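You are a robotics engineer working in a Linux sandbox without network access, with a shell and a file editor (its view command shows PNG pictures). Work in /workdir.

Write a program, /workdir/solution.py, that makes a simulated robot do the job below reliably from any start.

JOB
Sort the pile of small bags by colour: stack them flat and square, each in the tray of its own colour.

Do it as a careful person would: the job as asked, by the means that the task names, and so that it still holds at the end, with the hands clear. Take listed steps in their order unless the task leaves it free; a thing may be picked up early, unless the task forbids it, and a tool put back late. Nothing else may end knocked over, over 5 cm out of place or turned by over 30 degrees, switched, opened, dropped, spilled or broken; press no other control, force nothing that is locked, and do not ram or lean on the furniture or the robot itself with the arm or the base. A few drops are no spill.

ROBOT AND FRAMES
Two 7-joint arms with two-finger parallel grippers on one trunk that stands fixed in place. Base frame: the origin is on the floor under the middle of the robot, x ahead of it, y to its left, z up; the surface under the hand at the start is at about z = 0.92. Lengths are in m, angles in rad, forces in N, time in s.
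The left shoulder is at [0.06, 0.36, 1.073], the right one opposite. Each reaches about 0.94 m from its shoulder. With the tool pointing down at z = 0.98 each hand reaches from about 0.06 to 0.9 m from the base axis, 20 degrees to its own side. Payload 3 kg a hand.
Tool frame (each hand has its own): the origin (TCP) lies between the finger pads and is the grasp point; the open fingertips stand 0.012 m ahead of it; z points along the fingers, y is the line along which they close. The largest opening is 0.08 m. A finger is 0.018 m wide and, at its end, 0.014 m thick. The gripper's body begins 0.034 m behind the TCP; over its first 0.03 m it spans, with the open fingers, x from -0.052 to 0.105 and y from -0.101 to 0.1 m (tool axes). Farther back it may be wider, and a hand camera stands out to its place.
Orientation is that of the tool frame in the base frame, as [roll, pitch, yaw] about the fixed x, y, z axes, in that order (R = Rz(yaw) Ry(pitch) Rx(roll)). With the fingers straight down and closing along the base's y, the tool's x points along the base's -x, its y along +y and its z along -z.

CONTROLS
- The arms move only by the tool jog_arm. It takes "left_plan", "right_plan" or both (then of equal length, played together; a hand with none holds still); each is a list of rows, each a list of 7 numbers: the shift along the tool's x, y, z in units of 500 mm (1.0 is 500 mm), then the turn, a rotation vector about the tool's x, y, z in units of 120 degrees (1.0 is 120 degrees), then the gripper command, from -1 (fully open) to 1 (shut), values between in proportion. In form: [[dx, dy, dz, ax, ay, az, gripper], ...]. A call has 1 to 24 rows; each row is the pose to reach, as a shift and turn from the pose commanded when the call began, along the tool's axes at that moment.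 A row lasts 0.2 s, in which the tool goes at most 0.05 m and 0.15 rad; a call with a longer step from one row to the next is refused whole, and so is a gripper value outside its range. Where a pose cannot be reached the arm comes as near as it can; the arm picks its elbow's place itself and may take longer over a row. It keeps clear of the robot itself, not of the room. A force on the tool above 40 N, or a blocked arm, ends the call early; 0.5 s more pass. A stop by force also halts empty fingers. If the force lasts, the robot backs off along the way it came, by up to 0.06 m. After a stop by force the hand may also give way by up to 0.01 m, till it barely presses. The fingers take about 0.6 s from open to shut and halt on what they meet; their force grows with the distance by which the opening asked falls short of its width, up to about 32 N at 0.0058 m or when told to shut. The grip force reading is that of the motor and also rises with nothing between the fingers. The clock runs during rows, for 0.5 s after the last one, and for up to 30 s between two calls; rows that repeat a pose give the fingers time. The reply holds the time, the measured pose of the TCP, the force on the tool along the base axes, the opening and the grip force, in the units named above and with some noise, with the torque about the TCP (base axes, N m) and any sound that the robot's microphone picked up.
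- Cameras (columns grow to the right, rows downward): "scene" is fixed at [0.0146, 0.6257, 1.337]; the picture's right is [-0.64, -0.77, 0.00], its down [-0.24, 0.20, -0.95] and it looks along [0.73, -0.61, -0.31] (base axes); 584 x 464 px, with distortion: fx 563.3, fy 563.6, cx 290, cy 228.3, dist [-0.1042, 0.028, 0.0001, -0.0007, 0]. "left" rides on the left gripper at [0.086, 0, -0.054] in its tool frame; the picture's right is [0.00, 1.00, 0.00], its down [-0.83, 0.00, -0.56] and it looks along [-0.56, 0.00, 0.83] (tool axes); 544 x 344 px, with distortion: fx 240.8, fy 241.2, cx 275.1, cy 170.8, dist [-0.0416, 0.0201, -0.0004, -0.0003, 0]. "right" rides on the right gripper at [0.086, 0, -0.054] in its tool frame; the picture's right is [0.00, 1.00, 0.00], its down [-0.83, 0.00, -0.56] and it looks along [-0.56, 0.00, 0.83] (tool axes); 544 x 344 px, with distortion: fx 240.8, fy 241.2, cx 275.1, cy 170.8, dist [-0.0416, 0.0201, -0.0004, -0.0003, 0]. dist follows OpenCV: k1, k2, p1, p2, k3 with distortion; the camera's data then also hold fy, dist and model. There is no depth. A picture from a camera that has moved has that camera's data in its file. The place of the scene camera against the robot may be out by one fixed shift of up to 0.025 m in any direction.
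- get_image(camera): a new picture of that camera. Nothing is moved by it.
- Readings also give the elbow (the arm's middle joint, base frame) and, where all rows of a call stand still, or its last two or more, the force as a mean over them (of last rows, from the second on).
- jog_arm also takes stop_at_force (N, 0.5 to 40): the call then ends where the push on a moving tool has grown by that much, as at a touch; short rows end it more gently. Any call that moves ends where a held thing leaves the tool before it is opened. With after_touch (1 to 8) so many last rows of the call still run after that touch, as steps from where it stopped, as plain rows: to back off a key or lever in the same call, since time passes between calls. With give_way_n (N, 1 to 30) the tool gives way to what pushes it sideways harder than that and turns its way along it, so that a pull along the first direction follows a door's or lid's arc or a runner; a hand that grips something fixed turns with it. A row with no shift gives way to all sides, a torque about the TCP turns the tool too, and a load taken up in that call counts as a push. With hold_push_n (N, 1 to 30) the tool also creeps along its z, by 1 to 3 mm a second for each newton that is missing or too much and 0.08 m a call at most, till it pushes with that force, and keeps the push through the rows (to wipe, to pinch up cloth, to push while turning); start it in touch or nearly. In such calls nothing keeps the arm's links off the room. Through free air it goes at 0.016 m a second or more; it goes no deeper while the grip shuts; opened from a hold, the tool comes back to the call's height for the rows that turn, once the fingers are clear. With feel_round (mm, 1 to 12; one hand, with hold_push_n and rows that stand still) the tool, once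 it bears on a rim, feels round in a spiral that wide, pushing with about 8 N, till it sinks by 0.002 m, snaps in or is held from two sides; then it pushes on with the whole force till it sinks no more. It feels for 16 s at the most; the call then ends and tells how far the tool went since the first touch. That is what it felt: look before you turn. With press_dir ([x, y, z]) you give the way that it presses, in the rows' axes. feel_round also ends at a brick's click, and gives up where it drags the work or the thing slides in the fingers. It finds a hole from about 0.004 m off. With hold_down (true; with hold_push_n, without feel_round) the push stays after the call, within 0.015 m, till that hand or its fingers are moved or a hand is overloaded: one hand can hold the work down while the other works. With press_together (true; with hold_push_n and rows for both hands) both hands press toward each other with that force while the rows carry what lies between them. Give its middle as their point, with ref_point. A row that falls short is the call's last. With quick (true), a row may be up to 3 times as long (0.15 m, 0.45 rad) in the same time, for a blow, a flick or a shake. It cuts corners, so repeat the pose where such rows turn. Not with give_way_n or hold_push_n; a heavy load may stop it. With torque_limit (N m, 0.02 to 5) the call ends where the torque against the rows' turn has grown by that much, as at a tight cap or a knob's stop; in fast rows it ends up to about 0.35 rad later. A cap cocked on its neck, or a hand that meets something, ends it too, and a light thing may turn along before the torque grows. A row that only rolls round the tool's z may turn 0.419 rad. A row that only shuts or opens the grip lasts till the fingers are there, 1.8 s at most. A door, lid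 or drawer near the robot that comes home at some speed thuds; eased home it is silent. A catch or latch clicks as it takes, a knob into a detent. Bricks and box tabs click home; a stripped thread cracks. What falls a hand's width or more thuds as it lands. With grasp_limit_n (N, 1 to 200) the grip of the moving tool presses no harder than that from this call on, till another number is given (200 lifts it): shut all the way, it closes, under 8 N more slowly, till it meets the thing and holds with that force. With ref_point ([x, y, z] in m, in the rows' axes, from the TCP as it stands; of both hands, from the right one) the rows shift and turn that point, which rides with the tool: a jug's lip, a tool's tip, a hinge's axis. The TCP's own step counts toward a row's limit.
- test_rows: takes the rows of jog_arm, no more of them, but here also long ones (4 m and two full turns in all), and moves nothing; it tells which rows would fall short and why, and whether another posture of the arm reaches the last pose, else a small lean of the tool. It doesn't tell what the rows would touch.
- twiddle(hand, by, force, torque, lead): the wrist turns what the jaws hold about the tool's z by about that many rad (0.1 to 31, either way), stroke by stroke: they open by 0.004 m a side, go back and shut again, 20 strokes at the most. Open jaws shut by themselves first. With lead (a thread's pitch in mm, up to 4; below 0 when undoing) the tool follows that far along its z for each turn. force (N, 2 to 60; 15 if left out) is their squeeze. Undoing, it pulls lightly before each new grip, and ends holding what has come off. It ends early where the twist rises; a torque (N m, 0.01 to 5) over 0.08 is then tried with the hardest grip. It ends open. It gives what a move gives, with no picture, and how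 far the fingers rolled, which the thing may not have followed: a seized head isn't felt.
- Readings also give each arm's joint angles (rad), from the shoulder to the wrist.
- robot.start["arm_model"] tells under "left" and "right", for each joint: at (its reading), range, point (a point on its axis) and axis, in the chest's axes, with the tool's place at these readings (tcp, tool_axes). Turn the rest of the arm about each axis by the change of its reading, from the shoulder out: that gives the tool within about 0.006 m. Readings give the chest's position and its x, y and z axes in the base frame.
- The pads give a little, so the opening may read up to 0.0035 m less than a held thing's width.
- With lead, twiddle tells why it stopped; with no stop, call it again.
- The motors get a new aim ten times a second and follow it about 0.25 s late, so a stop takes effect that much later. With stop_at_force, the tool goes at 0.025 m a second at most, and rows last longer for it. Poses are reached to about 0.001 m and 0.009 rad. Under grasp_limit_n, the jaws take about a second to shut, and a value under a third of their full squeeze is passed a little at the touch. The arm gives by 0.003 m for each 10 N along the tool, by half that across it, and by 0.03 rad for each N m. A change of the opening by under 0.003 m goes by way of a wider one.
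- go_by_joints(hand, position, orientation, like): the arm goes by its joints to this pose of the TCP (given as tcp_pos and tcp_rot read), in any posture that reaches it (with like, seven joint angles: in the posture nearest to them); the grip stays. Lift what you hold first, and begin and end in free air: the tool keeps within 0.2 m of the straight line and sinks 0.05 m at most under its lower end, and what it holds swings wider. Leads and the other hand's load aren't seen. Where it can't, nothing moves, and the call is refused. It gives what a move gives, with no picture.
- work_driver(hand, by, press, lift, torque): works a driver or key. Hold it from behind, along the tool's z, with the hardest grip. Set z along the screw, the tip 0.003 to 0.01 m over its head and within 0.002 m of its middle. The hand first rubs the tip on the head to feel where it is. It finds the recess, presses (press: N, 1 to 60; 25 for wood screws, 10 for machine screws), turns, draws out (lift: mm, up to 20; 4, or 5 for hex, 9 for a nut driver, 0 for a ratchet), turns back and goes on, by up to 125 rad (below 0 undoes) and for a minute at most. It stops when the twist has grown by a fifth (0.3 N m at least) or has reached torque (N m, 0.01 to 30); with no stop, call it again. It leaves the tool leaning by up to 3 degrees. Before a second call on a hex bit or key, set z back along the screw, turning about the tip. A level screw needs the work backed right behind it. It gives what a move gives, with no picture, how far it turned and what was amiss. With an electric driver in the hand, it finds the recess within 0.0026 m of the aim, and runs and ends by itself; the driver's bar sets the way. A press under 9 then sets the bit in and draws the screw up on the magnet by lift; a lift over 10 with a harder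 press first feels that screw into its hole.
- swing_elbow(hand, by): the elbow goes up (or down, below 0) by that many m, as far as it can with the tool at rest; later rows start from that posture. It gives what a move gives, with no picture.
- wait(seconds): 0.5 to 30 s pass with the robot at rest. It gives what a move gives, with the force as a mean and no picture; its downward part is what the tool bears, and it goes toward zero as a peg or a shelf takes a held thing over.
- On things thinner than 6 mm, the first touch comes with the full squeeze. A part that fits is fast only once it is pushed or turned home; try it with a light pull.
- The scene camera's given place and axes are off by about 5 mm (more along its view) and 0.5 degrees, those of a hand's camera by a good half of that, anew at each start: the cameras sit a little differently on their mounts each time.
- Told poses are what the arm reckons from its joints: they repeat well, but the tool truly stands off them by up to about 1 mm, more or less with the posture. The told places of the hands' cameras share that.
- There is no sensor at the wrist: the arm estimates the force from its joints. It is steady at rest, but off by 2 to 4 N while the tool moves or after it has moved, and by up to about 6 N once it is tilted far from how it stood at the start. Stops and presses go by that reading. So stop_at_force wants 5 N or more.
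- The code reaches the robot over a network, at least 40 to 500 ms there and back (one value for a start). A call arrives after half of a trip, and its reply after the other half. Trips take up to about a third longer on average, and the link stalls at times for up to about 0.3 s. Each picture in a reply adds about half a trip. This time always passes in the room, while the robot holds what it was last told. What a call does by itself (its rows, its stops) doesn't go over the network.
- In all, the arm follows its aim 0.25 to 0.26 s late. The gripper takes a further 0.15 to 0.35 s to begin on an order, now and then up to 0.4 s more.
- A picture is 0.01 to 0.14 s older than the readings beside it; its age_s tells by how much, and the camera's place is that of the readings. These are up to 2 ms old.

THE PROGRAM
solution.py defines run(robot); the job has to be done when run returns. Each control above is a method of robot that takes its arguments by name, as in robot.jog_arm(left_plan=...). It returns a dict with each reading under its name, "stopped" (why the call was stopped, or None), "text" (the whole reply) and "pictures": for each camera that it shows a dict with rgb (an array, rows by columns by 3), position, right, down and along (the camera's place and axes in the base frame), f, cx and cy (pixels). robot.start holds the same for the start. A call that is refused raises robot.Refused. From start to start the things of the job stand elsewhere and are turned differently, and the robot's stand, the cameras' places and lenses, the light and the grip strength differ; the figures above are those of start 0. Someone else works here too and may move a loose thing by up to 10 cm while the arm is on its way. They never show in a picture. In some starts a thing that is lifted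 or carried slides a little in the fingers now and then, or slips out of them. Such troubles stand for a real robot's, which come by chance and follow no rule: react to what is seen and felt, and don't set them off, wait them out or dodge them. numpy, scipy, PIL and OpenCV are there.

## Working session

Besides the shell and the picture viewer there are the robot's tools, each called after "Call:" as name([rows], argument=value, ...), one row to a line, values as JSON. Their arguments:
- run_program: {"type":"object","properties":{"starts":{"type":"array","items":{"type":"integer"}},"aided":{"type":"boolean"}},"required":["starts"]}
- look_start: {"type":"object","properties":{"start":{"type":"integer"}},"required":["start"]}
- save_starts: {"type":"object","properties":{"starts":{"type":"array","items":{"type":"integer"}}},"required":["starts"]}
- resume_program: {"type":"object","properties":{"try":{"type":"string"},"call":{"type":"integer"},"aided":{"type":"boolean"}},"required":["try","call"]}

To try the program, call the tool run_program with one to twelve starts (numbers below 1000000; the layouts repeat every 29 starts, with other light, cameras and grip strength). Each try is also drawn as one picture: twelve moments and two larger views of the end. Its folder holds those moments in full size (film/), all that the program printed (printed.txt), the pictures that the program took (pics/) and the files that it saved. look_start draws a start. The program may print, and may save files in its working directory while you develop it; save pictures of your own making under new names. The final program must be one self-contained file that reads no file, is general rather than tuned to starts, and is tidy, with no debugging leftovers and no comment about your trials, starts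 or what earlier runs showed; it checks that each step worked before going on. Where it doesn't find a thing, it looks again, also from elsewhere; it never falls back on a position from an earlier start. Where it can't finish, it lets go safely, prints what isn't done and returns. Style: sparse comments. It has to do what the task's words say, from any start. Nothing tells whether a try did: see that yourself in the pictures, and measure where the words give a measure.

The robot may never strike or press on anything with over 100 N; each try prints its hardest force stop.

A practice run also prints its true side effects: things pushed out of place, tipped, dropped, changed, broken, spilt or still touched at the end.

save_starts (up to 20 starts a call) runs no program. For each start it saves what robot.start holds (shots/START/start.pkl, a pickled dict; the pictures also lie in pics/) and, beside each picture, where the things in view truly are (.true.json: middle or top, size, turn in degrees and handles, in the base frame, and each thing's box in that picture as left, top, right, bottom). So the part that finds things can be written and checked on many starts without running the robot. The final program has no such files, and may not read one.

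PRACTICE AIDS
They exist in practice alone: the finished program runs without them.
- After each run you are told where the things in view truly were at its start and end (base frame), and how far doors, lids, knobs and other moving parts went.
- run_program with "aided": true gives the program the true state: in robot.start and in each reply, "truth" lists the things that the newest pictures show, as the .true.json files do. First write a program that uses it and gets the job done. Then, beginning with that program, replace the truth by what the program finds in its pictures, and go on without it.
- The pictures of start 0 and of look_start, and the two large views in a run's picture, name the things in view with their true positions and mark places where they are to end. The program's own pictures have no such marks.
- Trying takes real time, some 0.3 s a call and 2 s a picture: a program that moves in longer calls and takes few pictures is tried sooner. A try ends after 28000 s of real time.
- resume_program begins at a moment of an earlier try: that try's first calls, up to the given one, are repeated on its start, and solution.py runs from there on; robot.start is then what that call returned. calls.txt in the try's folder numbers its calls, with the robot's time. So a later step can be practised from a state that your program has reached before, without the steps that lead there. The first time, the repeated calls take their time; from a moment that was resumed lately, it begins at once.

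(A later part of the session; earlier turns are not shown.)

Call:
run_program(starts=[250,273,267,275], aided=true)

```text
start 250: the program ran to its end; ended at 534 s after 196 calls; force stops 0; side effects: none; picture: runs/034_start250/film.png
truly, at the start (base frame, m): small blue bag middle [0.548, 0.22, 0.951], its own corners [[0.468, 0.326, 0.95], [0.421, 0.183, 0.95], [0.611, 0.12, 0.95], [0.658, 0.263, 0.95]], 100% lying open; small blue bag middle [0.55, 0.23, 0.957], its own corners [[0.472, 0.336, 0.957], [0.422, 0.195, 0.956], [0.611, 0.129, 0.956], [0.66, 0.271, 0.956]], 100% lying open; small blue bag middle [0.545, 0.218, 0.959], its own corners [[0.474, 0.33, 0.959], [0.415, 0.191, 0.958], [0.6, 0.114, 0.958], [0.658, 0.252, 0.958]], 100% lying open; small blue bag middle [0.548, 0.218, 0.967], its own corners [[0.475, 0.329, 0.967], [0.419, 0.19, 0.966], [0.604, 0.115, 0.966], [0.66, 0.254, 0.966]], 100% lying open; small red bag middle [0.55, 0.233, 0.953], its own corners [[0.463, 0.334, 0.952], [0.425, 0.189, 0.952], [0.618, 0.137, 0.952], [0.657, 0.282, 0.952]], 100% lying open; small red bag middle [0.552, 0.228, 0.961], its own corners [[0.474, 0.335, 0.961], [0.424, 0.193, 0.96], [0.613, 0.128, 0.96], [0.663, 0.269, 0.96]], 100% lying open; small red bag middle [0.552, 0.231, 0.965], its own corners [[0.474, 0.338, 0.964], [0.424, 0.196, 0.965], [0.613, 0.13, 0.964], [0.663, 0.271, 0.964]], 100% lying open; small red bag middle [0.546, 0.219, 0.971], its own corners [[0.475, 0.331, 0.971], [0.415, 0.193, 0.971], [0.599, 0.114, 0.97], [0.659, 0.251, 0.97]], 100% lying open; small green bag middle [0.546, 0.222, 0.955], its own corners [[0.459, 0.322, 0.954], [0.421, 0.177, 0.954], [0.614, 0.126, 0.954], [0.652, 0.271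, 0.954]], 100% lying open; small green bag middle [0.548, 0.218, 0.963], its own corners [[0.46, 0.318, 0.963], [0.423, 0.173, 0.962], [0.617, 0.123, 0.962], [0.654, 0.268, 0.962]], 100% lying open; small green bag middle [0.554, 0.227, 0.969], its own corners [[0.482, 0.339, 0.969], [0.424, 0.201, 0.969], [0.608, 0.123, 0.968], [0.666, 0.261, 0.968]], 100% lying open; blue tray middle [0.827, 0.126, 0.928], turned -90.0 degrees; red tray middle [0.828, -0.074, 0.928], turned -91.0 degrees; green tray middle [0.827, 0.313, 0.928], turned -90.0 degrees; flask cup middle [0.7, -0.23, 1.152], turned -70.0 degrees; vacuum flask middle [0.7, -0.23, 1.046], turned -70.0 degrees
truly, at the end (base frame, m): small blue bag middle [0.835, 0.127, 0.931], its own corners [[0.725, 0.202, 0.931], [0.725, 0.052, 0.931], [0.925, 0.052, 0.931], [0.925, 0.202, 0.931]], 100% lying open; small blue bag middle [0.834, 0.127, 0.929], its own corners [[0.724, 0.202, 0.929], [0.725, 0.052, 0.929], [0.925, 0.052, 0.929], [0.924, 0.202, 0.929]], 100% lying open; small blue bag middle [0.834, 0.127, 0.927], its own corners [[0.724, 0.201, 0.927], [0.725, 0.051, 0.927], [0.925, 0.052, 0.927], [0.924, 0.202, 0.927]], 100% lying open; small blue bag middle [0.835, 0.127, 0.925], its own corners [[0.725, 0.202, 0.925], [0.725, 0.052, 0.925], [0.925, 0.052, 0.925], [0.925, 0.202, 0.925]], 100% lying open; small red bag middle [0.838, -0.076, 0.931], its own corners [[0.731, 0.002, 0.931], [0.727, -0.148, 0.931], [0.927, -0.153, 0.931], [0.931, -0.003, 0.931]], 100% lying open; small red bag middle [0.837, -0.074, 0.929], its own corners [[0.729, 0.002, 0.929], [0.726, -0.148, 0.929], [0.926, -0.15, 0.929], [0.929, -0.001, 0.929]], 100% lying open; small red bag middle [0.837, -0.074, 0.927], its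 own corners [[0.728, 0.002, 0.927], [0.726, -0.148, 0.927], [0.926, -0.15, 0.927], [0.928, 0.0, 0.927]], 100% lying open; small green bag middle [0.833, 0.312, 0.929], its own corners [[0.723, 0.385, 0.929], [0.725, 0.235, 0.929], [0.925, 0.238, 0.929], [0.923, 0.388, 0.929]], 100% lying open; small green bag middle [0.835, 0.312, 0.927], its own corners [[0.727, 0.389, 0.927], [0.725, 0.239, 0.927], [0.925, 0.236, 0.927], [0.927, 0.386, 0.927]], 100% lying open; small green bag middle [0.834, 0.312, 0.925], its own corners [[0.724, 0.386, 0.925], [0.725, 0.237, 0.925], [0.925, 0.237, 0.925], [0.924, 0.387, 0.925]], 100% lying open; blue tray middle [0.827, 0.126, 0.928], turned -90.0 degrees; red tray middle [0.828, -0.074, 0.928], turned -91.0 degrees; green tray middle [0.827, 0.313, 0.928], turned -90.0 degrees; red memory card middle [0.564, 0.505, 0.944], turned -90.0 degrees; orange battery middle [0.614, 0.505, 0.952], turned -90.0 degrees; blue parts block middle [0.59, 0.505, 0.93], turned -90.0 degrees
truly, parts that move: stationery drawer slides from 0 (shut) to 250 (open) mm: 0 at the start, 0 to 0 on the way, 0 at the end

start 273: the program ran to its end; ended at 453 s after 181 calls; force stops 0; side effects: none; picture: runs/034_start273/film.png
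truly, at the start (base frame, m): small blue bag middle [0.508, 0.099, 0.951], its own corners [[0.383, 0.145, 0.95], [0.42, 0.0, 0.95], [0.614, 0.049, 0.95], [0.577, 0.194, 0.95]], 100% lying open; small blue bag middle [0.505, 0.109, 0.957], its own corners [[0.381, 0.156, 0.957], [0.415, 0.01, 0.956], [0.61, 0.057, 0.956], [0.575, 0.203, 0.956]], 100% lying open; small blue bag middle [0.507, 0.096, 0.959], its own corners [[0.386, 0.152, 0.959], [0.411, 0.004, 0.958], [0.609, 0.037, 0.958], [0.583, 0.185, 0.958]], 100% lying open; small blue bag middle [0.509, 0.098, 0.967], its own corners [[0.388, 0.152, 0.967], [0.415, 0.004, 0.966], [0.612, 0.041, 0.966], [0.584, 0.189, 0.966]], 100% lying open; small red bag middle [0.502, 0.111, 0.953], its own corners [[0.375, 0.15, 0.952], [0.42, 0.007, 0.952], [0.611, 0.067, 0.952], [0.566, 0.21, 0.952]], 100% lying open; small red bag middle [0.507, 0.109, 0.961], its own corners [[0.383, 0.156, 0.961], [0.418, 0.01, 0.96], [0.613, 0.057, 0.96], [0.578, 0.203, 0.96]], 100% lying open; small red bag middle [0.506, 0.111, 0.965], its own corners [[0.382, 0.159, 0.964], [0.416, 0.013, 0.965], [0.611, 0.058, 0.964], [0.577, 0.204, 0.964]], 100% lying open; small red bag middle [0.507, 0.097, 0.971], its own corners [[0.387, 0.153, 0.971], [0.41, 0.005, 0.971], [0.608, 0.037, 0.97], [0.584, 0.185, 0.97]], 100% lying open; small green bag middle [0.509, 0.097, 0.963], its own corners [[0.381, 0.135, 0.963], [0.428, -0.008, 0.962], [0.618, 0.054, 0.962], [0.571, 0.197, 0.962]], 100% lying open; small green bag middle [0.509, 0.108, 0.969], its own corners [[0.388, 0.164, 0.969], [0.413, 0.016, 0.969], [0.611, 0.049, 0.968], [0.586, 0.197, 0.968]], 100% lying open; blue tray middle [0.777, 0.026, 0.928], turned -90.0 degrees; red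 tray middle [0.777, -0.161, 0.928], turned -90.0 degrees; green tray middle [0.777, 0.213, 0.928], turned -90.0 degrees; flask cup middle [0.65, -0.33, 1.152], turned -70.0 degrees; vacuum flask middle [0.65, -0.33, 1.046], turned -70.0 degrees; drink carton middle [0.78, -0.31, 0.972], turned -87.0 degrees
truly, at the end (base frame, m): small blue bag middle [0.784, 0.026, 0.931], its own corners [[0.675, 0.102, 0.931], [0.674, -0.048, 0.931], [0.874, -0.049, 0.931], [0.875, 0.101, 0.931]], 100% lying open; small blue bag middle [0.784, 0.027, 0.929], its own corners [[0.675, 0.103, 0.929], [0.674, -0.047, 0.929], [0.874, -0.049, 0.929], [0.875, 0.101, 0.929]], 100% lying open; small blue bag middle [0.784, 0.027, 0.927], its own corners [[0.675, 0.102, 0.927], [0.675, -0.048, 0.927], [0.875, -0.048, 0.927], [0.875, 0.102, 0.927]], 100% lying open; small blue bag middle [0.785, 0.026, 0.925], its own corners [[0.675, 0.1, 0.925], [0.676, -0.05, 0.925], [0.876, -0.048, 0.925], [0.875, 0.102, 0.925]], 100% lying open; small red bag middle [0.784, -0.162, 0.931], its own corners [[0.674, -0.088, 0.931], [0.675, -0.238, 0.931], [0.875, -0.237, 0.931], [0.874, -0.087, 0.931]], 100% lying open; small red bag middle [0.784, -0.162, 0.929], its own corners [[0.674, -0.087, 0.929], [0.675, -0.237, 0.929], [0.875, -0.236, 0.929], [0.874, -0.086, 0.929]], 100% lying open; small red bag middle [0.786, -0.162, 0.927], its own corners [[0.676, -0.088, 0.927], [0.676, -0.238, 0.927], [0.876, -0.237, 0.927], [0.876, -0.087, 0.927]], 100% lying open; small red bag middle [0.786, -0.162, 0.925], its own corners [[0.677, -0.087, 0.925], [0.677, -0.237, 0.925], [0.877, -0.237, 0.925], [0.877, -0.087, 0.925]], 100% lying open; small green bag middle [0.783, 0.212, 0.929], its own corners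 [[0.674, 0.288, 0.929], [0.674, 0.138, 0.929], [0.874, 0.137, 0.929], [0.874, 0.287, 0.929]], 100% lying open; small green bag middle [0.784, 0.213, 0.927], its own corners [[0.674, 0.287, 0.927], [0.675, 0.137, 0.927], [0.875, 0.138, 0.927], [0.874, 0.288, 0.927]], 100% lying open; blue tray middle [0.777, 0.026, 0.928], turned -90.0 degrees; red tray middle [0.777, -0.161, 0.928], turned -90.0 degrees; green tray middle [0.777, 0.213, 0.928], turned -90.0 degrees; flask cup middle [0.65, -0.33, 1.152], turned -70.0 degrees; red memory card middle [0.514, 0.405, 0.944], turned -90.0 degrees; grey lid middle [0.51, 0.495, 0.931], turned -90.0 degrees

start 267: the program ran to its end; ended at 493 s after 197 calls; force stops 0; side effects: none; picture: runs/034_start267/film.png
truly, at the start (base frame, m): small blue bag middle [0.579, 0.095, 0.951], its own corners [[0.446, 0.09, 0.95], [0.535, -0.03, 0.95], [0.696, 0.089, 0.95], [0.607, 0.209, 0.95]], 100% lying open; small blue bag middle [0.572, 0.102, 0.957], its own corners [[0.439, 0.1, 0.957], [0.527, -0.022, 0.956], [0.689, 0.094, 0.956], [0.602, 0.216, 0.956]], 100% lying open; small blue bag middle [0.579, 0.092, 0.959], its own corners [[0.446, 0.097, 0.959], [0.526, -0.03, 0.958], [0.695, 0.076, 0.958], [0.616, 0.203, 0.958]], 100% lying open; small blue bag middle [0.58, 0.094, 0.967], its own corners [[0.448, 0.098, 0.967], [0.529, -0.028, 0.966], [0.697, 0.08, 0.966], [0.616, 0.206, 0.966]], 100% lying open; small red bag middle [0.569, 0.104, 0.953], its own corners [[0.437, 0.091, 0.952], [0.533, -0.024, 0.952], [0.686, 0.104, 0.952], [0.59, 0.219, 0.952]], 100% lying open; small red bag middle [0.574, 0.103, 0.961], its own corners [[0.442, 0.1, 0.961], [0.529, -0.021, 0.96], [0.692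, 0.095, 0.96], [0.604, 0.217, 0.96]], 100% lying open; small red bag middle [0.572, 0.105, 0.965], its own corners [[0.44, 0.102, 0.964], [0.527, -0.02, 0.965], [0.69, 0.096, 0.964], [0.603, 0.218, 0.964]], 100% lying open; small red bag middle [0.579, 0.092, 0.971], its own corners [[0.446, 0.099, 0.971], [0.524, -0.029, 0.971], [0.695, 0.075, 0.97], [0.617, 0.203, 0.97]], 100% lying open; small green bag middle [0.576, 0.094, 0.955], its own corners [[0.444, 0.081, 0.954], [0.54, -0.034, 0.954], [0.693, 0.095, 0.954], [0.597, 0.21, 0.954]], 100% lying open; small green bag middle [0.58, 0.093, 0.963], its own corners [[0.448, 0.08, 0.963], [0.545, -0.035, 0.962], [0.698, 0.095, 0.962], [0.601, 0.209, 0.962]], 100% lying open; small green bag middle [0.576, 0.104, 0.969], its own corners [[0.444, 0.11, 0.969], [0.523, -0.018, 0.969], [0.693, 0.088, 0.968], [0.614, 0.215, 0.968]], 100% lying open; blue tray middle [0.827, -0.024, 0.928], turned -90.0 degrees; red tray middle [0.827, -0.211, 0.928], turned -90.0 degrees; green tray middle [0.827, 0.163, 0.928], turned -90.0 degrees; flask cup middle [0.7, -0.38, 1.152], turned -70.0 degrees; vacuum flask middle [0.7, -0.38, 1.046], turned -70.0 degrees
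truly, at the end (base frame, m): small blue bag middle [0.835, -0.024, 0.931], its own corners [[0.725, 0.051, 0.931], [0.726, -0.099, 0.931], [0.926, -0.099, 0.931], [0.925, 0.051, 0.931]], 100% lying open; small blue bag middle [0.835, -0.025, 0.929], its own corners [[0.725, 0.049, 0.929], [0.727, -0.101, 0.929], [0.927, -0.098, 0.929], [0.925, 0.052, 0.929]], 100% lying open; small blue bag middle [0.834, -0.025, 0.927], its own corners [[0.724, 0.05, 0.927], [0.725, -0.1, 0.927], [0.925, -0.1, 0.927], [0.925, 0.05, 0.927]], 100% lying open; small blue bag middle [0.835, -0.025, 0.925], its own corners [[0.725, 0.049, 0.925], [0.727, -0.101, 0.925], [0.927, -0.099, 0.925], [0.925, 0.051, 0.925]], 100% lying open; small red bag middle [0.835, -0.212, 0.931], its own corners [[0.723, -0.14, 0.931], [0.728, -0.29, 0.931], [0.928, -0.284, 0.931], [0.923, -0.134, 0.931]], 100% lying open; small red bag middle [0.835, -0.212, 0.929], its own corners [[0.725, -0.137, 0.929], [0.726, -0.287, 0.929], [0.926, -0.286, 0.929], [0.925, -0.136, 0.929]], 100% lying open; small red bag middle [0.835, -0.211, 0.927], its own corners [[0.725, -0.137, 0.927], [0.726, -0.287, 0.927], [0.926, -0.286, 0.927], [0.926, -0.136, 0.927]], 100% lying open; small red bag middle [0.837, -0.212, 0.925], its own corners [[0.728, -0.136, 0.925], [0.727, -0.286, 0.925], [0.927, -0.287, 0.925], [0.928, -0.137, 0.925]], 100% lying open; small green bag middle [0.833, 0.163, 0.929], its own corners [[0.723, 0.237, 0.929], [0.725, 0.087, 0.929], [0.925, 0.088, 0.929], [0.923, 0.238, 0.929]], 100% lying open; small green bag middle [0.835, 0.162, 0.927], its own corners [[0.726, 0.238, 0.927], [0.725, 0.088, 0.927], [0.925, 0.086, 0.927], [0.926, 0.236, 0.927]], 100% lying open; small green bag middle [0.836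, 0.161, 0.925], its own corners [[0.727, 0.236, 0.925], [0.727, 0.086, 0.925], [0.927, 0.086, 0.925], [0.927, 0.236, 0.925]], 100% lying open; blue tray middle [0.827, -0.024, 0.928], turned -90.0 degrees; red tray middle [0.827, -0.211, 0.928], turned -90.0 degrees; green tray middle [0.827, 0.163, 0.928], turned -90.0 degrees; flask cup middle [0.7, -0.38, 1.152], turned -70.0 degrees; grey lid middle [0.56, 0.445, 0.931], turned -90.0 degrees
truly, parts that move: stationery drawer slides from 0 (shut) to 250 (open) mm: 0 at the start, 0 to 0 on the way, 0 at the end

start 275: the program ran to its end; ended at 419 s after 197 calls; force stops 0; side effects: none; picture: runs/034_start275/film.png
truly, at the start (base frame, m): small blue bag middle [0.579, 0.286, 0.957], its own corners [[0.486, 0.38, 0.957], [0.457, 0.233, 0.956], [0.653, 0.195, 0.956], [0.682, 0.342, 0.956]], 100% lying open; small blue bag middle [0.576, 0.273, 0.959], its own corners [[0.489, 0.374, 0.959], [0.451, 0.229, 0.958], [0.644, 0.178, 0.958], [0.683, 0.322, 0.958]], 100% lying open; small blue bag middle [0.579, 0.274, 0.967], its own corners [[0.49, 0.373, 0.967], [0.454, 0.228, 0.966], [0.648, 0.18, 0.966], [0.685, 0.325, 0.966]], 100% lying open; small red bag middle [0.578, 0.289, 0.953], its own corners [[0.478, 0.377, 0.952], [0.46, 0.228, 0.952], [0.659, 0.204, 0.952], [0.677, 0.352, 0.952]], 100% lying open; small red bag middle [0.581, 0.285, 0.961], its own corners [[0.488, 0.379, 0.961], [0.459, 0.232, 0.96], [0.656, 0.193, 0.96], [0.685, 0.341, 0.96]], 100% lying open; small red bag middle [0.581, 0.287, 0.965], its own corners [[0.488, 0.382, 0.964], [0.459, 0.235, 0.965], [0.655, 0.196, 0.964], [0.684, 0.343, 0.964]], 100% lying open; small red bag middle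 [0.576, 0.274, 0.971], its own corners [[0.49, 0.375, 0.971], [0.45, 0.231, 0.971], [0.643, 0.178, 0.97], [0.683, 0.322, 0.97]], 100% lying open; small green bag middle [0.575, 0.277, 0.955], its own corners [[0.476, 0.365, 0.954], [0.458, 0.216, 0.954], [0.656, 0.192, 0.954], [0.674, 0.341, 0.954]], 100% lying open; small green bag middle [0.578, 0.274, 0.963], its own corners [[0.478, 0.361, 0.963], [0.461, 0.211, 0.962], [0.66, 0.189, 0.962], [0.677, 0.338, 0.962]], 100% lying open; small green bag middle [0.583, 0.284, 0.969], its own corners [[0.496, 0.384, 0.969], [0.458, 0.239, 0.969], [0.651, 0.188, 0.968], [0.69, 0.333, 0.968]], 100% lying open; blue tray middle [0.827, 0.126, 0.928], turned -90.0 degrees; red tray middle [0.838, -0.068, 0.928], turned -90.0 degrees; green tray middle [0.827, 0.313, 0.928], turned -90.0 degrees; flat brown box middle [0.57, 0.282, 0.935], turned -101.0 degrees; red memory card middle [0.564, 0.505, 0.944], turned -90.0 degrees; orange battery middle [0.614, 0.505, 0.952], turned -90.0 degrees
truly, at the end (base frame, m): small blue bag middle [0.578, 0.276, 0.951], its own corners [[0.484, 0.369, 0.95], [0.457, 0.221, 0.95], [0.654, 0.186, 0.95], [0.681, 0.333, 0.95]], 100% lying open; small blue bag middle [0.579, 0.286, 0.957], its own corners [[0.487, 0.38, 0.957], [0.457, 0.233, 0.956], [0.654, 0.194, 0.956], [0.683, 0.342, 0.956]], 100% lying open; small blue bag middle [0.576, 0.273, 0.959], its own corners [[0.49, 0.374, 0.959], [0.451, 0.229, 0.958], [0.644, 0.177, 0.958], [0.683, 0.322, 0.958]], 100% lying open; small blue bag middle [0.578, 0.273, 0.967], its own corners [[0.493, 0.375, 0.967], [0.452, 0.23, 0.967], [0.645, 0.177, 0.966], [0.685, 0.321, 0.967]], 100% lying open; small red bag middle [0.578, 0.289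, 0.953], its own corners [[0.479, 0.377, 0.952], [0.46, 0.228, 0.952], [0.659, 0.203, 0.952], [0.677, 0.352, 0.952]], 100% lying open; small red bag middle [0.581, 0.284, 0.961], its own corners [[0.489, 0.379, 0.961], [0.46, 0.232, 0.961], [0.656, 0.193, 0.96], [0.685, 0.34, 0.96]], 100% lying open; small red bag middle [0.581, 0.287, 0.965], its own corners [[0.489, 0.383, 0.965], [0.458, 0.236, 0.965], [0.654, 0.195, 0.964], [0.684, 0.342, 0.964]], 100% lying open; small red bag middle [0.851, -0.067, 0.925], its own corners [[0.741, 0.008, 0.925], [0.742, -0.142, 0.925], [0.942, -0.141, 0.925], [0.941, 0.009, 0.925]], 100% lying open; small green bag middle [0.576, 0.277, 0.955], its own corners [[0.476, 0.365, 0.954], [0.458, 0.216, 0.954], [0.657, 0.192, 0.954], [0.674, 0.341, 0.954]], 100% lying open; small green bag middle [0.578, 0.274, 0.963], its own corners [[0.478, 0.361, 0.963], [0.461, 0.212, 0.962], [0.659, 0.189, 0.962], [0.677, 0.338, 0.963]], 100% lying open; small green bag middle [0.838, 0.311, 0.925], its own corners [[0.729, 0.386, 0.925], [0.729, 0.236, 0.925], [0.929, 0.235, 0.925], [0.929, 0.385, 0.925]], 100% lying open; blue tray middle [0.827, 0.126, 0.928], turned -90.0 degrees; red tray middle [0.838, -0.068, 0.928], turned -90.0 degrees; green tray middle [0.827, 0.313, 0.928], turned -90.0 degrees; orange battery middle [0.614, 0.505, 0.952], turned -90.0 degrees; blue parts block middle [0.59, 0.505, 0.93], turned -90.0 degrees
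Not done: the pile is not sorted, as the blue tray is not where it was
```

```bash
cd /workdir && for d in runs/034_*; do echo == $d; grep "!!\|TROUBLE\|FINAL" $d/log.txt | cut -c1-220; done; cat runs/034_start275/log.txt | cut -c1-220; ls runs/034_start275/pics | head -100 | tr '\n' ' '
```

```text
== runs/034_start250
FINAL red r [1.0 -1.5 -4.2] -0.4 top 0.931 open 1.00 | r [-0.5 -0.3 -6.2] 0.3 top 0.929 open 1.00 | r [-1.0 -0.0 -8.2] 0.4 top 0.927 open 1.00 | r [2.0 -2.0 -10.2] 0.4 top 0.925 open 1.00
FINAL green g [-3.0 -1.5 -6.2] 0.9 top 0.929 open 1.00 | g [-1.0 -0.5 -8.2] -0.9 top 0.927 open 1.00 | g [-2.5 -1.3 -10.2] 0.1 top 0.925 open 1.00
FINAL blue b [-2.0 1.0 -4.2] 0.0 top 0.931 open 1.00 | b [-2.5 1.0 -6.2] 0.0 top 0.929 open 1.00 | b [-2.5 0.5 -8.2] 0.3 top 0.927 open 1.00 | b [-2.0 1.0 -10.2] 0.0 top 0.925 open 1.00
== runs/034_start267
FINAL red r [-1.5 -1.0 -4.2] 1.7 top 0.931 open 1.00 | r [-1.5 -0.5 -6.2] 0.3 top 0.929 open 1.00 | r [-1.2 -0.5 -8.2] 0.3 top 0.927 open 1.00 | r [0.5 -0.5 -10.2] -0.3 top 0.925 open 1.00
FINAL green g [-3.0 -0.5 -6.2] 0.3 top 0.929 open 1.00 | g [-1.5 -1.0 -8.2] -0.6 top 0.927 open 1.00 | g [0.0 -2.0 -10.2] 0.0 top 0.925 open 1.00
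FINAL blue b [-1.5 -0.0 -4.2] 0.0 top 0.931 open 1.00 | b [-1.0 -0.5 -6.2] 0.9 top 0.929 open 1.00 | b [-2.3 -1.0 -8.2] 0.0 top 0.927 open 1.00 | b [-1.0 -1.0 -10.2] 0.6 top 0.925 open 1.00
== runs/034_start273
FINAL red r [-2.5 -1.5 -4.2] 0.3 top 0.931 open 1.00 | r [-2.5 -0.5 -6.2] 0.3 top 0.929 open 1.00 | r [-1.0 -1.5 -8.2] 0.3 top 0.927 open 1.00 | r [-0.0 -1.0 -10.2] 0.0 top 0.925 open 1.00
FINAL green g [-3.0 -0.5 -6.2] -0.3 top 0.929 open 1.00 | g [-2.5 -0.5 -8.2] 0.3 top 0.927 open 1.00 | g [-1.0 0.0 -10.2] 0.0 top 0.925 open 1.00
FINAL blue b [-2.5 0.5 -4.2] -0.3 top 0.931 open 1.00 | b [-2.5 1.0 -6.2] -0.6 top 0.929 open 1.00 | b [-2.0 1.0 -8.2] 0.0 top 0.927 open 1.00 | b [-1.5 -0.0 -10.2] 0.6 top 0.925 open 1.00
== runs/034_start275
CARRY TROUBLE the blue tray is not where it was [1.203, 0.129, -0.89, 1.988, -0.614, 0.293, -0.7]
TROUBLE the blue tray is not where it was
!! OFF 102 left [ 0.1  2.5 -0. ] [1.283, 0.14, -0.979, 1.997, -0.597, 0.274, -0.707]
CARRY TROUBLE the blue tray is not where it was [1.4, -0.063, -0.997, 2.093, -1.005, 0.426, -0.372]
TROUBLE the blue tray is not where it was
CARRY TROUBLE the blue tray is not where it was [1.161, -0.045, -0.766, 2.096, -0.972, 0.41, -0.387]
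TROUBLE the blue tray is not where it was
CARRY TROUBLE the blue tray is not where it was [1.154, -0.045, -0.757, 2.096, -0.967, 0.412, -0.4]
TROUBLE the blue tray is not where it was
CARRY TROUBLE the blue tray is not where it was [1.143, -0.045, -0.749, 2.096, -0.965, 0.408, -0.398]
TROUBLE the blue tray is not where it was
FINAL red r [3.5 1.5 -10.2] 0.3 top 0.925 open 1.00
FINAL green g [2.0 -2.5 -10.2] -0.3 top 0.925 open 1.00
FINAL blue 
   4 survey red s0.30 err [-1.1 -17.5 -3.6] -1.0 
   4 survey green s0.59 err [0.0 -5.1 7.1] 0.0 
   4 survey blue s0.33 err [-15.2 -0.3 0.5] 0.1 
   4 survey red s0.93 err [2.0 -2.5 0.3] 0.1 
   10 calibrate left [ 2.4 -1.5  5.7  0.9 -3.9 -2.3] red s0.90 err [0.5 0.9 -0.7] -0.0 
   12 inspect green s0.99 err [-0.2 0.6 -0.4] -0.2 free dz 0.0
   14 inspect blue s0.40 err [-18.7 7.7 0.1] -0.2 free dz 10.5
   16 inspect blue s0.41 err [79.5 9.1 0.0] -0.2 free dz 2.7
   18 inspect blue s0.67 err [1.7 2.9 2.4] -0.3 free dz 0.1
   24 calibrate right [ 2.1 -0.4  2.2 -1.   1.4  2.4] red s0.93 err [0.5 1.0 -1.6] -0.2 
   26 inspect red s0.99 err [-0.1 0.8 -2.3] 0.2 free dz -0.1
   posture [ 0.34  0.79  0.96  1.14 -0.6   1.32 -0.12] [ 0.93  0.59 -0.03  1.16  0.09  1.23 -0.42]
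   29 top red s0.99 err [0.7 1.0 -1.2] -0.2 free dz -0.2
   31 top red s0.98 err [1.1 1.2 -0.9] -0.2 free dz 0.7
== red right slider left t 44.2
   34 slide press 2.0 len 27 share 0.33 s1.00 follower None over 8 ('true 8', [-9, -1, 0, 0, 0], '[0.7 0.9 -0.7] -0.2', 'droop 1 top 0')
   37 slide press 3.0 len 18 share 1.10 s0.96 follower None over 28 ('true 28', [-28, -1, 0, 1, 0], '[0.6 1.1 -0.5] -0.2', 'droop 1 top 0')
   39 again red s1.00 err [1.0 0.7 -0.7] -0.0 
   strain 0.57 0.49
   gap 0.002
   42 hover gap 0.0020 red s0.35 err [1.4 -1.3 -1.1] 0.1 
   46 inspect red s0.96 err [0.2 0.5 -2.2] 0.2 free dz -0.1
   46 stack [-4, 2, -2, 1] TRUE r [3.5 1.5 -10.2] 0.3 top 0.925
   48 top green s0.93 err [-0.5 1.8 -1.4] -0.1 free dz -0.9
   50 top green s0.98 err [0.9 0.8 -1.1] -0.2 free dz 0.3
== green left slider left t 99.4
   53 slide press 2.0 len 27 share 0.75 s1.00 follower None over 19 ('true 15', [-19, 0, -1, 0, 0], '[0.1 0.8 -1.0] -0.2', 'droop 1 top 0')
   55 slide press 2.0 len 7 share 0.92 s1.00 follower None over 26 ('true 21', [-25, 0, -1, 0, 0], '[-0.2 1.2 -0.9] -0.1', 'droop 1 top 0')
   strain 1.13 1.01
   posture [ 0.74 -0.29 -0.6   2.23 -0.18  1.15 -1.6 ] [ 1.41 -0.63 -1.11  2.2  -0.58  1.31 -1.28]
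   gap 0.002
   59 hover gap 0.0020 green s0.35 err [0.4 0.5 -0.7] -0.2 
   63 inspect green s1.00 err [0.1 0.6 0.3] -0.2 free dz -0.0
   63 stack [-3, 2, 1, -3] TRUE g [2.0 -2.5 -10.2] -0.3 top 0.925
   posture [ 1.36 -0.59 -1.08  2.21 -0.54  1.27 -1.32] [ 0.13 -0.24 -0.03  2.24 -0.01  1.14 -1.74]
   66 top blue s0.59 err [1.0 0.8 -0.9] -0.2 free dz 1.9
== blue left slider left t 140.0
   69 slide press 2.0 len 28 share 0.24 s0.84 follower None over 5 ('true 2', [-5, 0, 0, 0, 0], '[-0.4 0.6 -0.6] -0.2', 'droop 1 top 0')
   72 slide press 3.0 len 21 share 0.82 s0.80 follower None over 22 ('true 20', [-23, 0, 0, 0, 0], '[-0.1 0.8 -0.3] -0.4', 'droop 1 top 0')
   strain 1.55 0.63
   posture [ 0.12 -0.24 -0.02  2.24 -0.01  1.14 -1.73] [ 1.41 -0.63 -1.11  2.2  -0.58  1.3  -1.28]
   gap 0.002
   76 hover gap 0.0020 blue s0.11 err [-49.7 -1.3 0.0] -1.4 
   78 hover gap 0.0020 blue s0.12 err [-45.5 -1.5 0.0] -0.5 
   80 hover gap 0.0020 blue s0.11 err [-49.4 -1.1 0.0] -1.0 
   82 hover gap 0.0020 blue s0.12 err [-52.7 -1.2 0.0] -1.5 
CARRY TROUBLE the blue tray is not where it was [1.203, 0.129, -0.89, 1.988, -0.614, 0.293, -0.7]
TROUBLE the blue tray is not where it was
   posture [ 0.92 -1.05 -0.65  2.66 -0.77  0.96 -1.13] [ 0.28 -0.83 -0.14  2.72 -0.07  0.73 -1.64]
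   91 top blue s0.95 err [0.6 0.9 -0.9] -0.2 free dz 0.5
== blue left slider left t 192.7
   94 slide press 2.0 len 27 share 0.26 s0.62 follower None over 6 ('true 4', [-6, 0, 0, 0, 0], '[0.0 1.1 -0.7] -0.2', 'droop 1 top 0')
   97 slide press 3.0 len 20 share 0.70 s0.78 follower None over 21 ('true 19', [-21, 0, 0, 0, 0], '[0.2 1.4 -0.4] -0.2', 'droop 1 top 0')
   99 slide press 2.0 len 5 share 0.42 s0.88 follower None over 23 ('true 20', [-22, 0, 0, 0, 0], '[-0.3 0.9 -0.1] -0.3', 'droop 1 top 0')
   strain 1.25 0.62
   posture [ 0.33 -0.24 -0.22  2.24 -0.06  1.13 -1.7 ] [ 1.41 -0.63 -1.11  2.2  -0.58  1.3  -1.28]
   gap 0.002
!! OFF 102 left [ 0.1  2.5 -0. ] [1.283, 0.14, -0.979, 1.997, -0.597, 0.274, -0.707]
   103 hover gap 0.0020 blue s0.13 err [-48.0 -0.5 0.0] 1.2 
   105 hover gap 0.0020 blue s0.05 err [-47.3 -2.9 0.0] -2.3 
   107 hover gap 0.0020 blue s0.05 err [-61.4 -10.1 0.0] -14.8 
   109 hover gap 0.0020 blue s0.05 err [-144.8 -7.2 0.0] 16.7 
CARRY TROUBLE the blue tray is not where it was [1.4, -0.063, -0.997, 2.093, -1.005, 0.426, -0.372]
TROUBLE the blue tray is not where it was
   posture [ 1.   -1.1  -0.69  2.65 -0.84  1.02 -1.08] [ 0.28 -0.83 -0.14  2.72 -0.07  0.73 -1.64]
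   118 top blue s0.93 err [0.4 0.7 -0.9] -0.3 free dz 0.7
== blue left slider left t 250.7
   121 slide press 2.0 len 29 share 0.26 s0.78 follower None over 5 ('true 4', [-7, 0, 0, 0, 0], '[0.2 0.9 -0.6] -0.2', 'droop 1 top 0')
   124 slide press 3.0 len 21 share 0.55 s0.86 follower None over 17 ('true 17', [-20, 0, 0, 0, 0], '[0.5 0.7 -0.3] -0.2', 'droop 1 top 0')
   126 slide press 3.0 len 9 share 1.03 s0.87 follower None over 26 ('true 25', [-28, 0, 0, 0, 0], '[-0.7 1.2 -0.1] -0.2', 'droop 1 top 0')
   strain 1.45 0.65
   posture [ 0.32 -0.24 -0.21  2.24 -0.05  1.14 -1.7 ] [ 1.41 -0.63 -1.11  2.2  -0.58  1.3  -1.28]
   gap 0.002
   130 hover gap 0.0020 blue s0.08 err [-112.4 -2.9 0.0] 9.0 
   132 hover gap 0.0020 blue s0.08 err [-132.6 -17.2 0.3] 10.8 
   134 hover gap 0.0020 blue s0.09 err [-141.9 -11.4 0.0] 17.3 
   136 hover gap 0.0020 blue s0.05 err [-125.7 -15.2 0.0] 1.9 
CARRY TROUBLE the blue tray is not where it was [1.161, -0.045, -0.766, 2.096, -0.972, 0.41, -0.387]
TROUBLE the blue tray is not where it was
   posture [ 0.93 -1.06 -0.65  2.66 -0.78  0.97 -1.12] [ 0.28 -0.83 -0.14  2.72 -0.07  0.73 -1.64]
   145 top blue s0.93 err [0.6 0.8 -1.0] -0.1 free dz 0.4
== blue left slider left t 308.1
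   148 slide press 2.0 len 28 share 0.23 s0.70 follower None over 5 ('true 3', [-6, 1, 0, 0, 0], '[-0.1 0.6 -0.7] -0.1', 'droop 1 top 0')
   151 slide press 3.0 len 21 share 0.68 s0.75 follower None over 20 ('true 18', [-20, 0, 0, 0, 0], '[-0.1 0.8 -0.5] -0.3', 'droop 1 top 0')
   153 slide press 2.0 len 6 share 0.54 s0.78 follower None over 23 ('true 22', [-24, 0, 0, 0, 0], '[0.2 1.4 -0.2] -0.1', 'droop 1 top 0')
   strain 1.37 0.63
   posture [ 0.32 -0.25 -0.21  2.24 -0.05  1.13 -1.7 ] [ 1.41 -0.63 -1.11  2.2  -0.58  1.3  -1.28]
   gap 0.002
   157 hover gap 0.0020 blue s0.05 err [-53.2 -6.3 0.0] -7.2 
   159 hover gap 0.0020 blue s0.09 err [-144.3 -11.8 0.0] 17.1 
   161 hover gap 0.0020 blue s0.05 err [-114.2 -2.1 0.0] 8.8 
   163 hover gap 0.0020 blue s0.04 err [-28.9 15.5 -0.0] 13.6 
CARRY TROUBLE the blue tray is not where it was [1.154, -0.045, -0.757, 2.096, -0.967, 0.412, -0.4]
TROUBLE the blue tray is not where it was
   posture [ 0.93 -1.06 -0.65  2.66 -0.78  0.97 -1.12] [ 0.28 -0.83 -0.14  2.72 -0.07  0.73 -1.64]
   172 top blue s0.95 err [-0.4 0.8 -1.0] -0.2 free dz 0.6
== blue left slider left t 363.0
   175 slide press 2.0 len 28 share 0.29 s0.75 follower None over 6 ('true 5', [-8, 0, 0, 0, 0], '[-0.4 0.5 -0.7] -0.2', 'droop 1 top 0')
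   178 slide press 3.0 len 20 share 0.74 s0.88 follower None over 21 ('true 20', [-23, 0, 0, 0, 0], '[-0.2 1.3 -0.4] -0.2', 'droop 1 top 0')
   180 slide press 2.0 len 5 share 0.92 s0.89 follower None over 26 ('true 25', [-27, 0, 0, 0, 0], '[-0.4 1.0 -0.2] -0.2', 'droop 1 top 0')
   strain 1.45 0.66
   posture [ 0.33 -0.24 -0.22  2.24 -0.05  1.14 -1.7 ] [ 1.41 -0.63 -1.11  2.2  -0.58  1.3  -1.28]
   gap 0.002
   184 hover gap 0.0020 blue s0.08 err [-51.3 -5.6 0.0] -5.6 
   186 hover gap 0.0020 blue s0.05 err [-33.9 11.5 0.0] 8.8 
   188 hover gap 0.0020 blue s0.08 err [-137.0 -6.4 0.0] 10.6 
   190 hover gap 0.0020 blue s0.05 err [-34.5 10.2 -0.0] 8.5 
CARRY TROUBLE the blue tray is not where it was [1.143, -0.045, -0.749, 2.096, -0.965, 0.408, -0.398]
TROUBLE the blue tray is not where it was
   posture [ 0.93 -1.05 -0.65  2.66 -0.78  0.97 -1.12] [ 0.28 -0.83 -0.14  2.72 -0.07  0.73 -1.64]
FINAL red r [3.5 1.5 -10.2] 0.3 top 0.925 open 1.00
FINAL green g [2.0 -2.5 -10.2] -0.3 top 0.925 open 1.00
FINAL blue 
end 419.2
000_left.json 000_left.png 000_right.json 000_right.png 000_scene.json 000_scene.png 002_left.json 002_left.png 003_right.json 003_right.png 006_left.json 006_left.png 008_left.json 008_left.png 011_left.json 011_left.png 013_left.json 013_left.png 015_left.json 015_left.png 018_left.json 018_left.png 020_left.json 020_left.png 023_right.json 023_right.png 025_right.json 025_right.png 027_right.json 027_right.png 030_right.json 030_right.png 034_right.json 034_right.png 037_left.json 037_left.png 042_left.json 042_left.png 046_left.json 046_left.png 049_right.json 049_right.png 053_right.json 053_right.png 058_right.json 058_right.png 061_right.json 061_right.png 063_left.json 063_left.png 069_left.json 069_left.png 071_left.json 071_left.png 077_left.json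 077_left.png 082_left.json 082_left.png 085_left.json 085_left.png 089_left.json 089_left.png 093_left.json 093_left.png 098_left.json 098_left.png 100_left.json 100_left.png 102_left.json 102_left.png 104_left.json 104_left.png 114_left.json 114_left.png 118_left.json 118_left.png 122_left.json 122_left.png 124_left.json 124_left.png 129_left.json 129_left.png 131_left.json 131_left.png 133_left.json 133_left.png 135_left.json 135_left.png 145_left.json 145_left.png 149_left.json 149_left.png 153_left.json 153_left.png 155_left.json 155_left.png 160_left.json 160_left.png 162_left.json 162_left.png 
```

View /workdir/runs/034_start275/film.png

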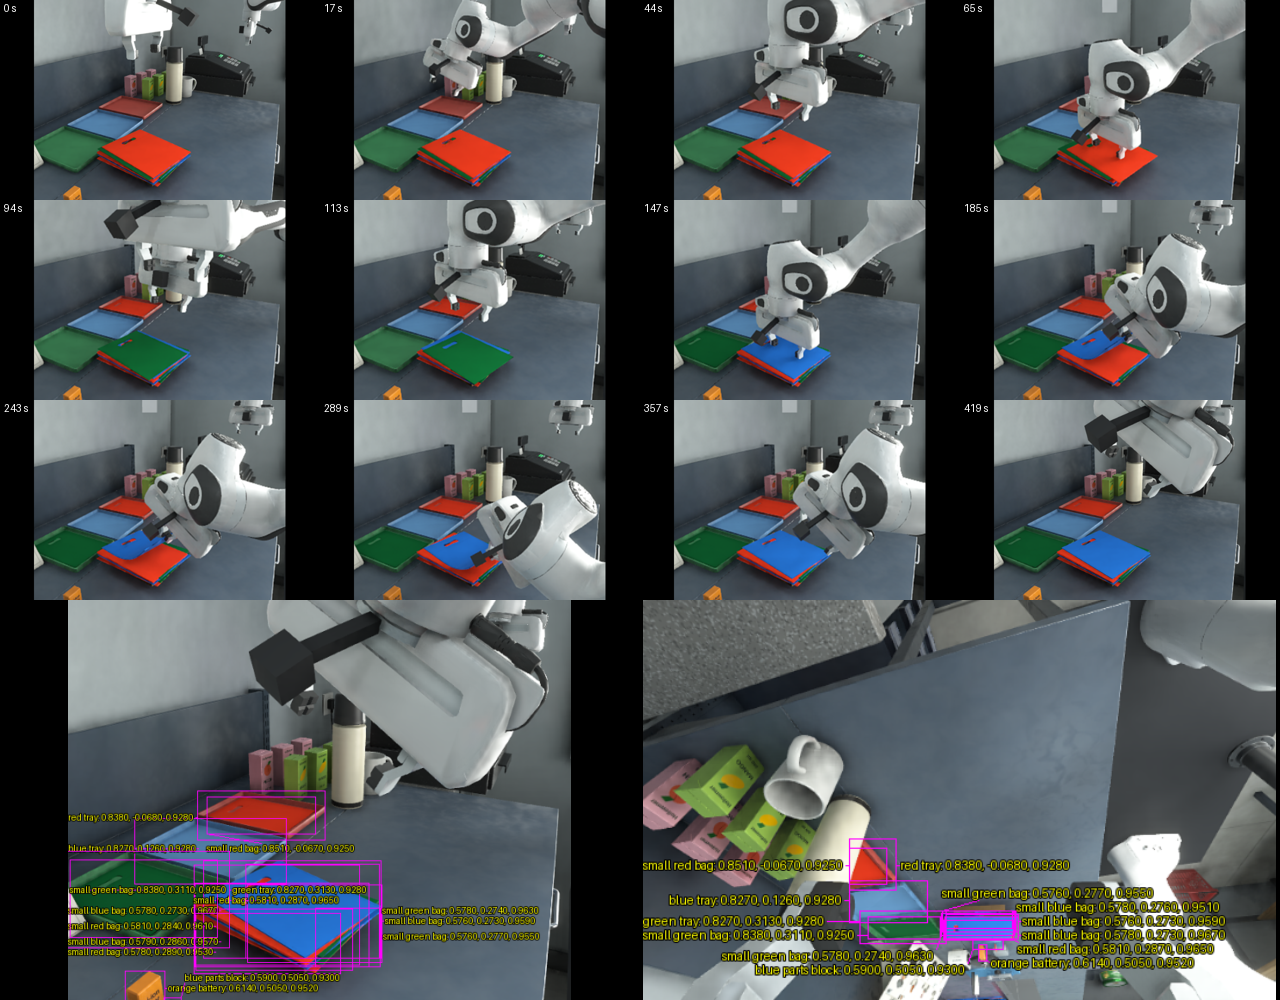

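```bash
cd /workdir && cat det.py && cat lib.py | head -60 && ls shots | wc -l && ls shots | tr '\n' ' ' && ls runs | tr '\n' ' '
```

```text
import sys, itertools, numpy as np, kinsim, cand as S
n, side = int(sys.argv[1]), sys.argv[2]
old = kinsim.Robot.go_by_joints
def go(r, hand, **kw):
    q = r.q[hand]; r.sink = r.dev = 0; out = old(r, hand, **kw)
    r.hist.append((hand, 'GO %.0f %.0f' % (r.sink * 1e3, r.dev * 1e3), r.q[hand], 0, 0, None)); return out
kinsim.Robot.go_by_joints = go
R, _ = kinsim.simulate(S, n)
G = [(t, list(g)) for t, g in itertools.groupby([h for h in R.hist if h[0] == side], key=lambda h: h[1])]
for t, g in G[int(sys.argv[3]):int(sys.argv[4])]:
    Q = np.array([h[2] for h in g]); print('%-10s' % t, Q[-1], 'q5max %.2f q6min %.2f dq %.2f' % (np.abs(Q[:, 4]).max(), Q[:, 5].min(), max(h[4] for h in g)))
import numpy as np, json, time
_log = open('log.txt', 'w', buffering=1)
def print(*a): _log.write(' '.join(map(str, a)) + '\n')
from scipy.spatial.transform import Rotation as Rot
from PIL import Image

def down(yaw=0.0, pitch=0.0):
    return Rot.from_euler('z', yaw).as_matrix() @ Rot.from_euler('y', pitch).as_matrix() @ np.diag([-1.0, 1.0, -1.0])

def gcmd(gap):
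    return float(np.clip(1 - 2 * gap / 0.08, -1, 1))

class Arm:
    def __init__(s, robot, side, st):
        s.robot, s.side, s.st = robot, side, st
        s.grip = gcmd(s.r('finger_gap'))
        s.sync()
    def r(s, k):
        return s.st['last'][s.side + '_' + k]
    def sync(s):
        s.p, s.R = s.pos(), s.rot()
    def pos(s): return np.array(s.r('tcp_pos'))
    def rot(s): return Rot.from_euler('xyz', s.r('tcp_rot')).as_matrix()
    def row(s, p, R, g):
        return [float(v) for v in np.r_[s.R.T @ (p - s.p) / 0.5, Rot.from_matrix(s.R.T @ R).as_rotvec() / np.radians(120), g]]
    def play(s, poses, **kw):
        rep = s.robot.jog_arm(**{s.side + '_plan': [s.row(*q) for q in poses]}, **kw)
        s.st['last'] = rep
        s.grip = poses[-1][2]
        if rep['stopped'] or 'hold_push_n' in kw or 'give_way_n' in kw:
            s.sync()
        else:
            s.p, s.R = np.array(poses[-1][0]), poses[-1][1]
        return rep
    def path(s, way, step=0.04, turn=0.12):
        out = []
        p0, R0, g0 = s.p, s.R, s.grip
        for w in way:
            p, R, g = w[:3]
            p = np.array(p0 if p is None else p, float); R = R0 if R is None else R; g = g0 if g is None else g
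            rv = Rot.from_matrix(R0.T @ R).as_rotvec()
            n = max(1, int(np.ceil(max(np.linalg.norm(p - p0) / step, np.linalg.norm(rv) / turn))), w[3] if len(w) > 3 else 1)
            for i in range(1, n + 1):
                t = i / n
                out.append((p0 + t * (p - p0), R0 @ Rot.from_rotvec(t * rv).as_matrix(), g0 + t * (g - g0)))
            p0, R0, g0 = p, R, g
        return out
    def go(s, way, step=0.04, turn=0.12, **kw):
        poses = s.path(way, step, turn)
        for i in range(0, len(poses), 24):
            rep = s.play(poses[i:i + 24], **kw)
            if rep['stopped']: break
        return rep
    def to(s, p=None, R=None, g=None, n=1, **kw):
        return s.go([(p, R, g, n)], **kw)
    def show(s, tag=''):
        rep = s.st['last']
        print(tag, 't', rep['time'], 'p', s.r('tcp_pos'), 'F', s.r('contact_force'), 'gap', s.r('finger_gap'), 'gf', s.r('finger_force'), rep['stopped'] or '')

def things(rep):
34
0 1 10 11 12 13 14 15 16 17 18 19 2 20 21 215 216 219 22 220 23 24 25 250 26 27 28 3 4 5 6 7 8 9 002_start1 004_start9 005_start9 006_start9 007_start9 008_start3 009_start13 010_start13 010_start14 011_start13 012_start1 012_start14 012_start25 012_start27 013_start1 013_start14 013_start27 014_start27 015_start0 015_start18 015_start25 016_start0 017_start25 018_start29 018_start34 018_start39 018_start43 018_start47 018_start52 018_start54 018_start56 019_start39 019_start56 020_start39 021_start130 021_start147 021_start167 021_start18 021_start197 021_start39 022_start147 023_start147 023_start7 024_start204 024_start206 024_start207 024_start209 024_start211 024_start212 024_start214 024_start7 025_start207 025_start211 026_start207 026_start215 026_start216 026_start218 026_start219 026_start220 027_start222 027_start223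 027_start224 027_start227 027_start229 027_start231 028_start237 028_start239 028_start242 028_start246 028_start250 028_start255 029_start250 031_start250 032_start250 033_start250 034_start250 034_start267 034_start273 034_start275 
```

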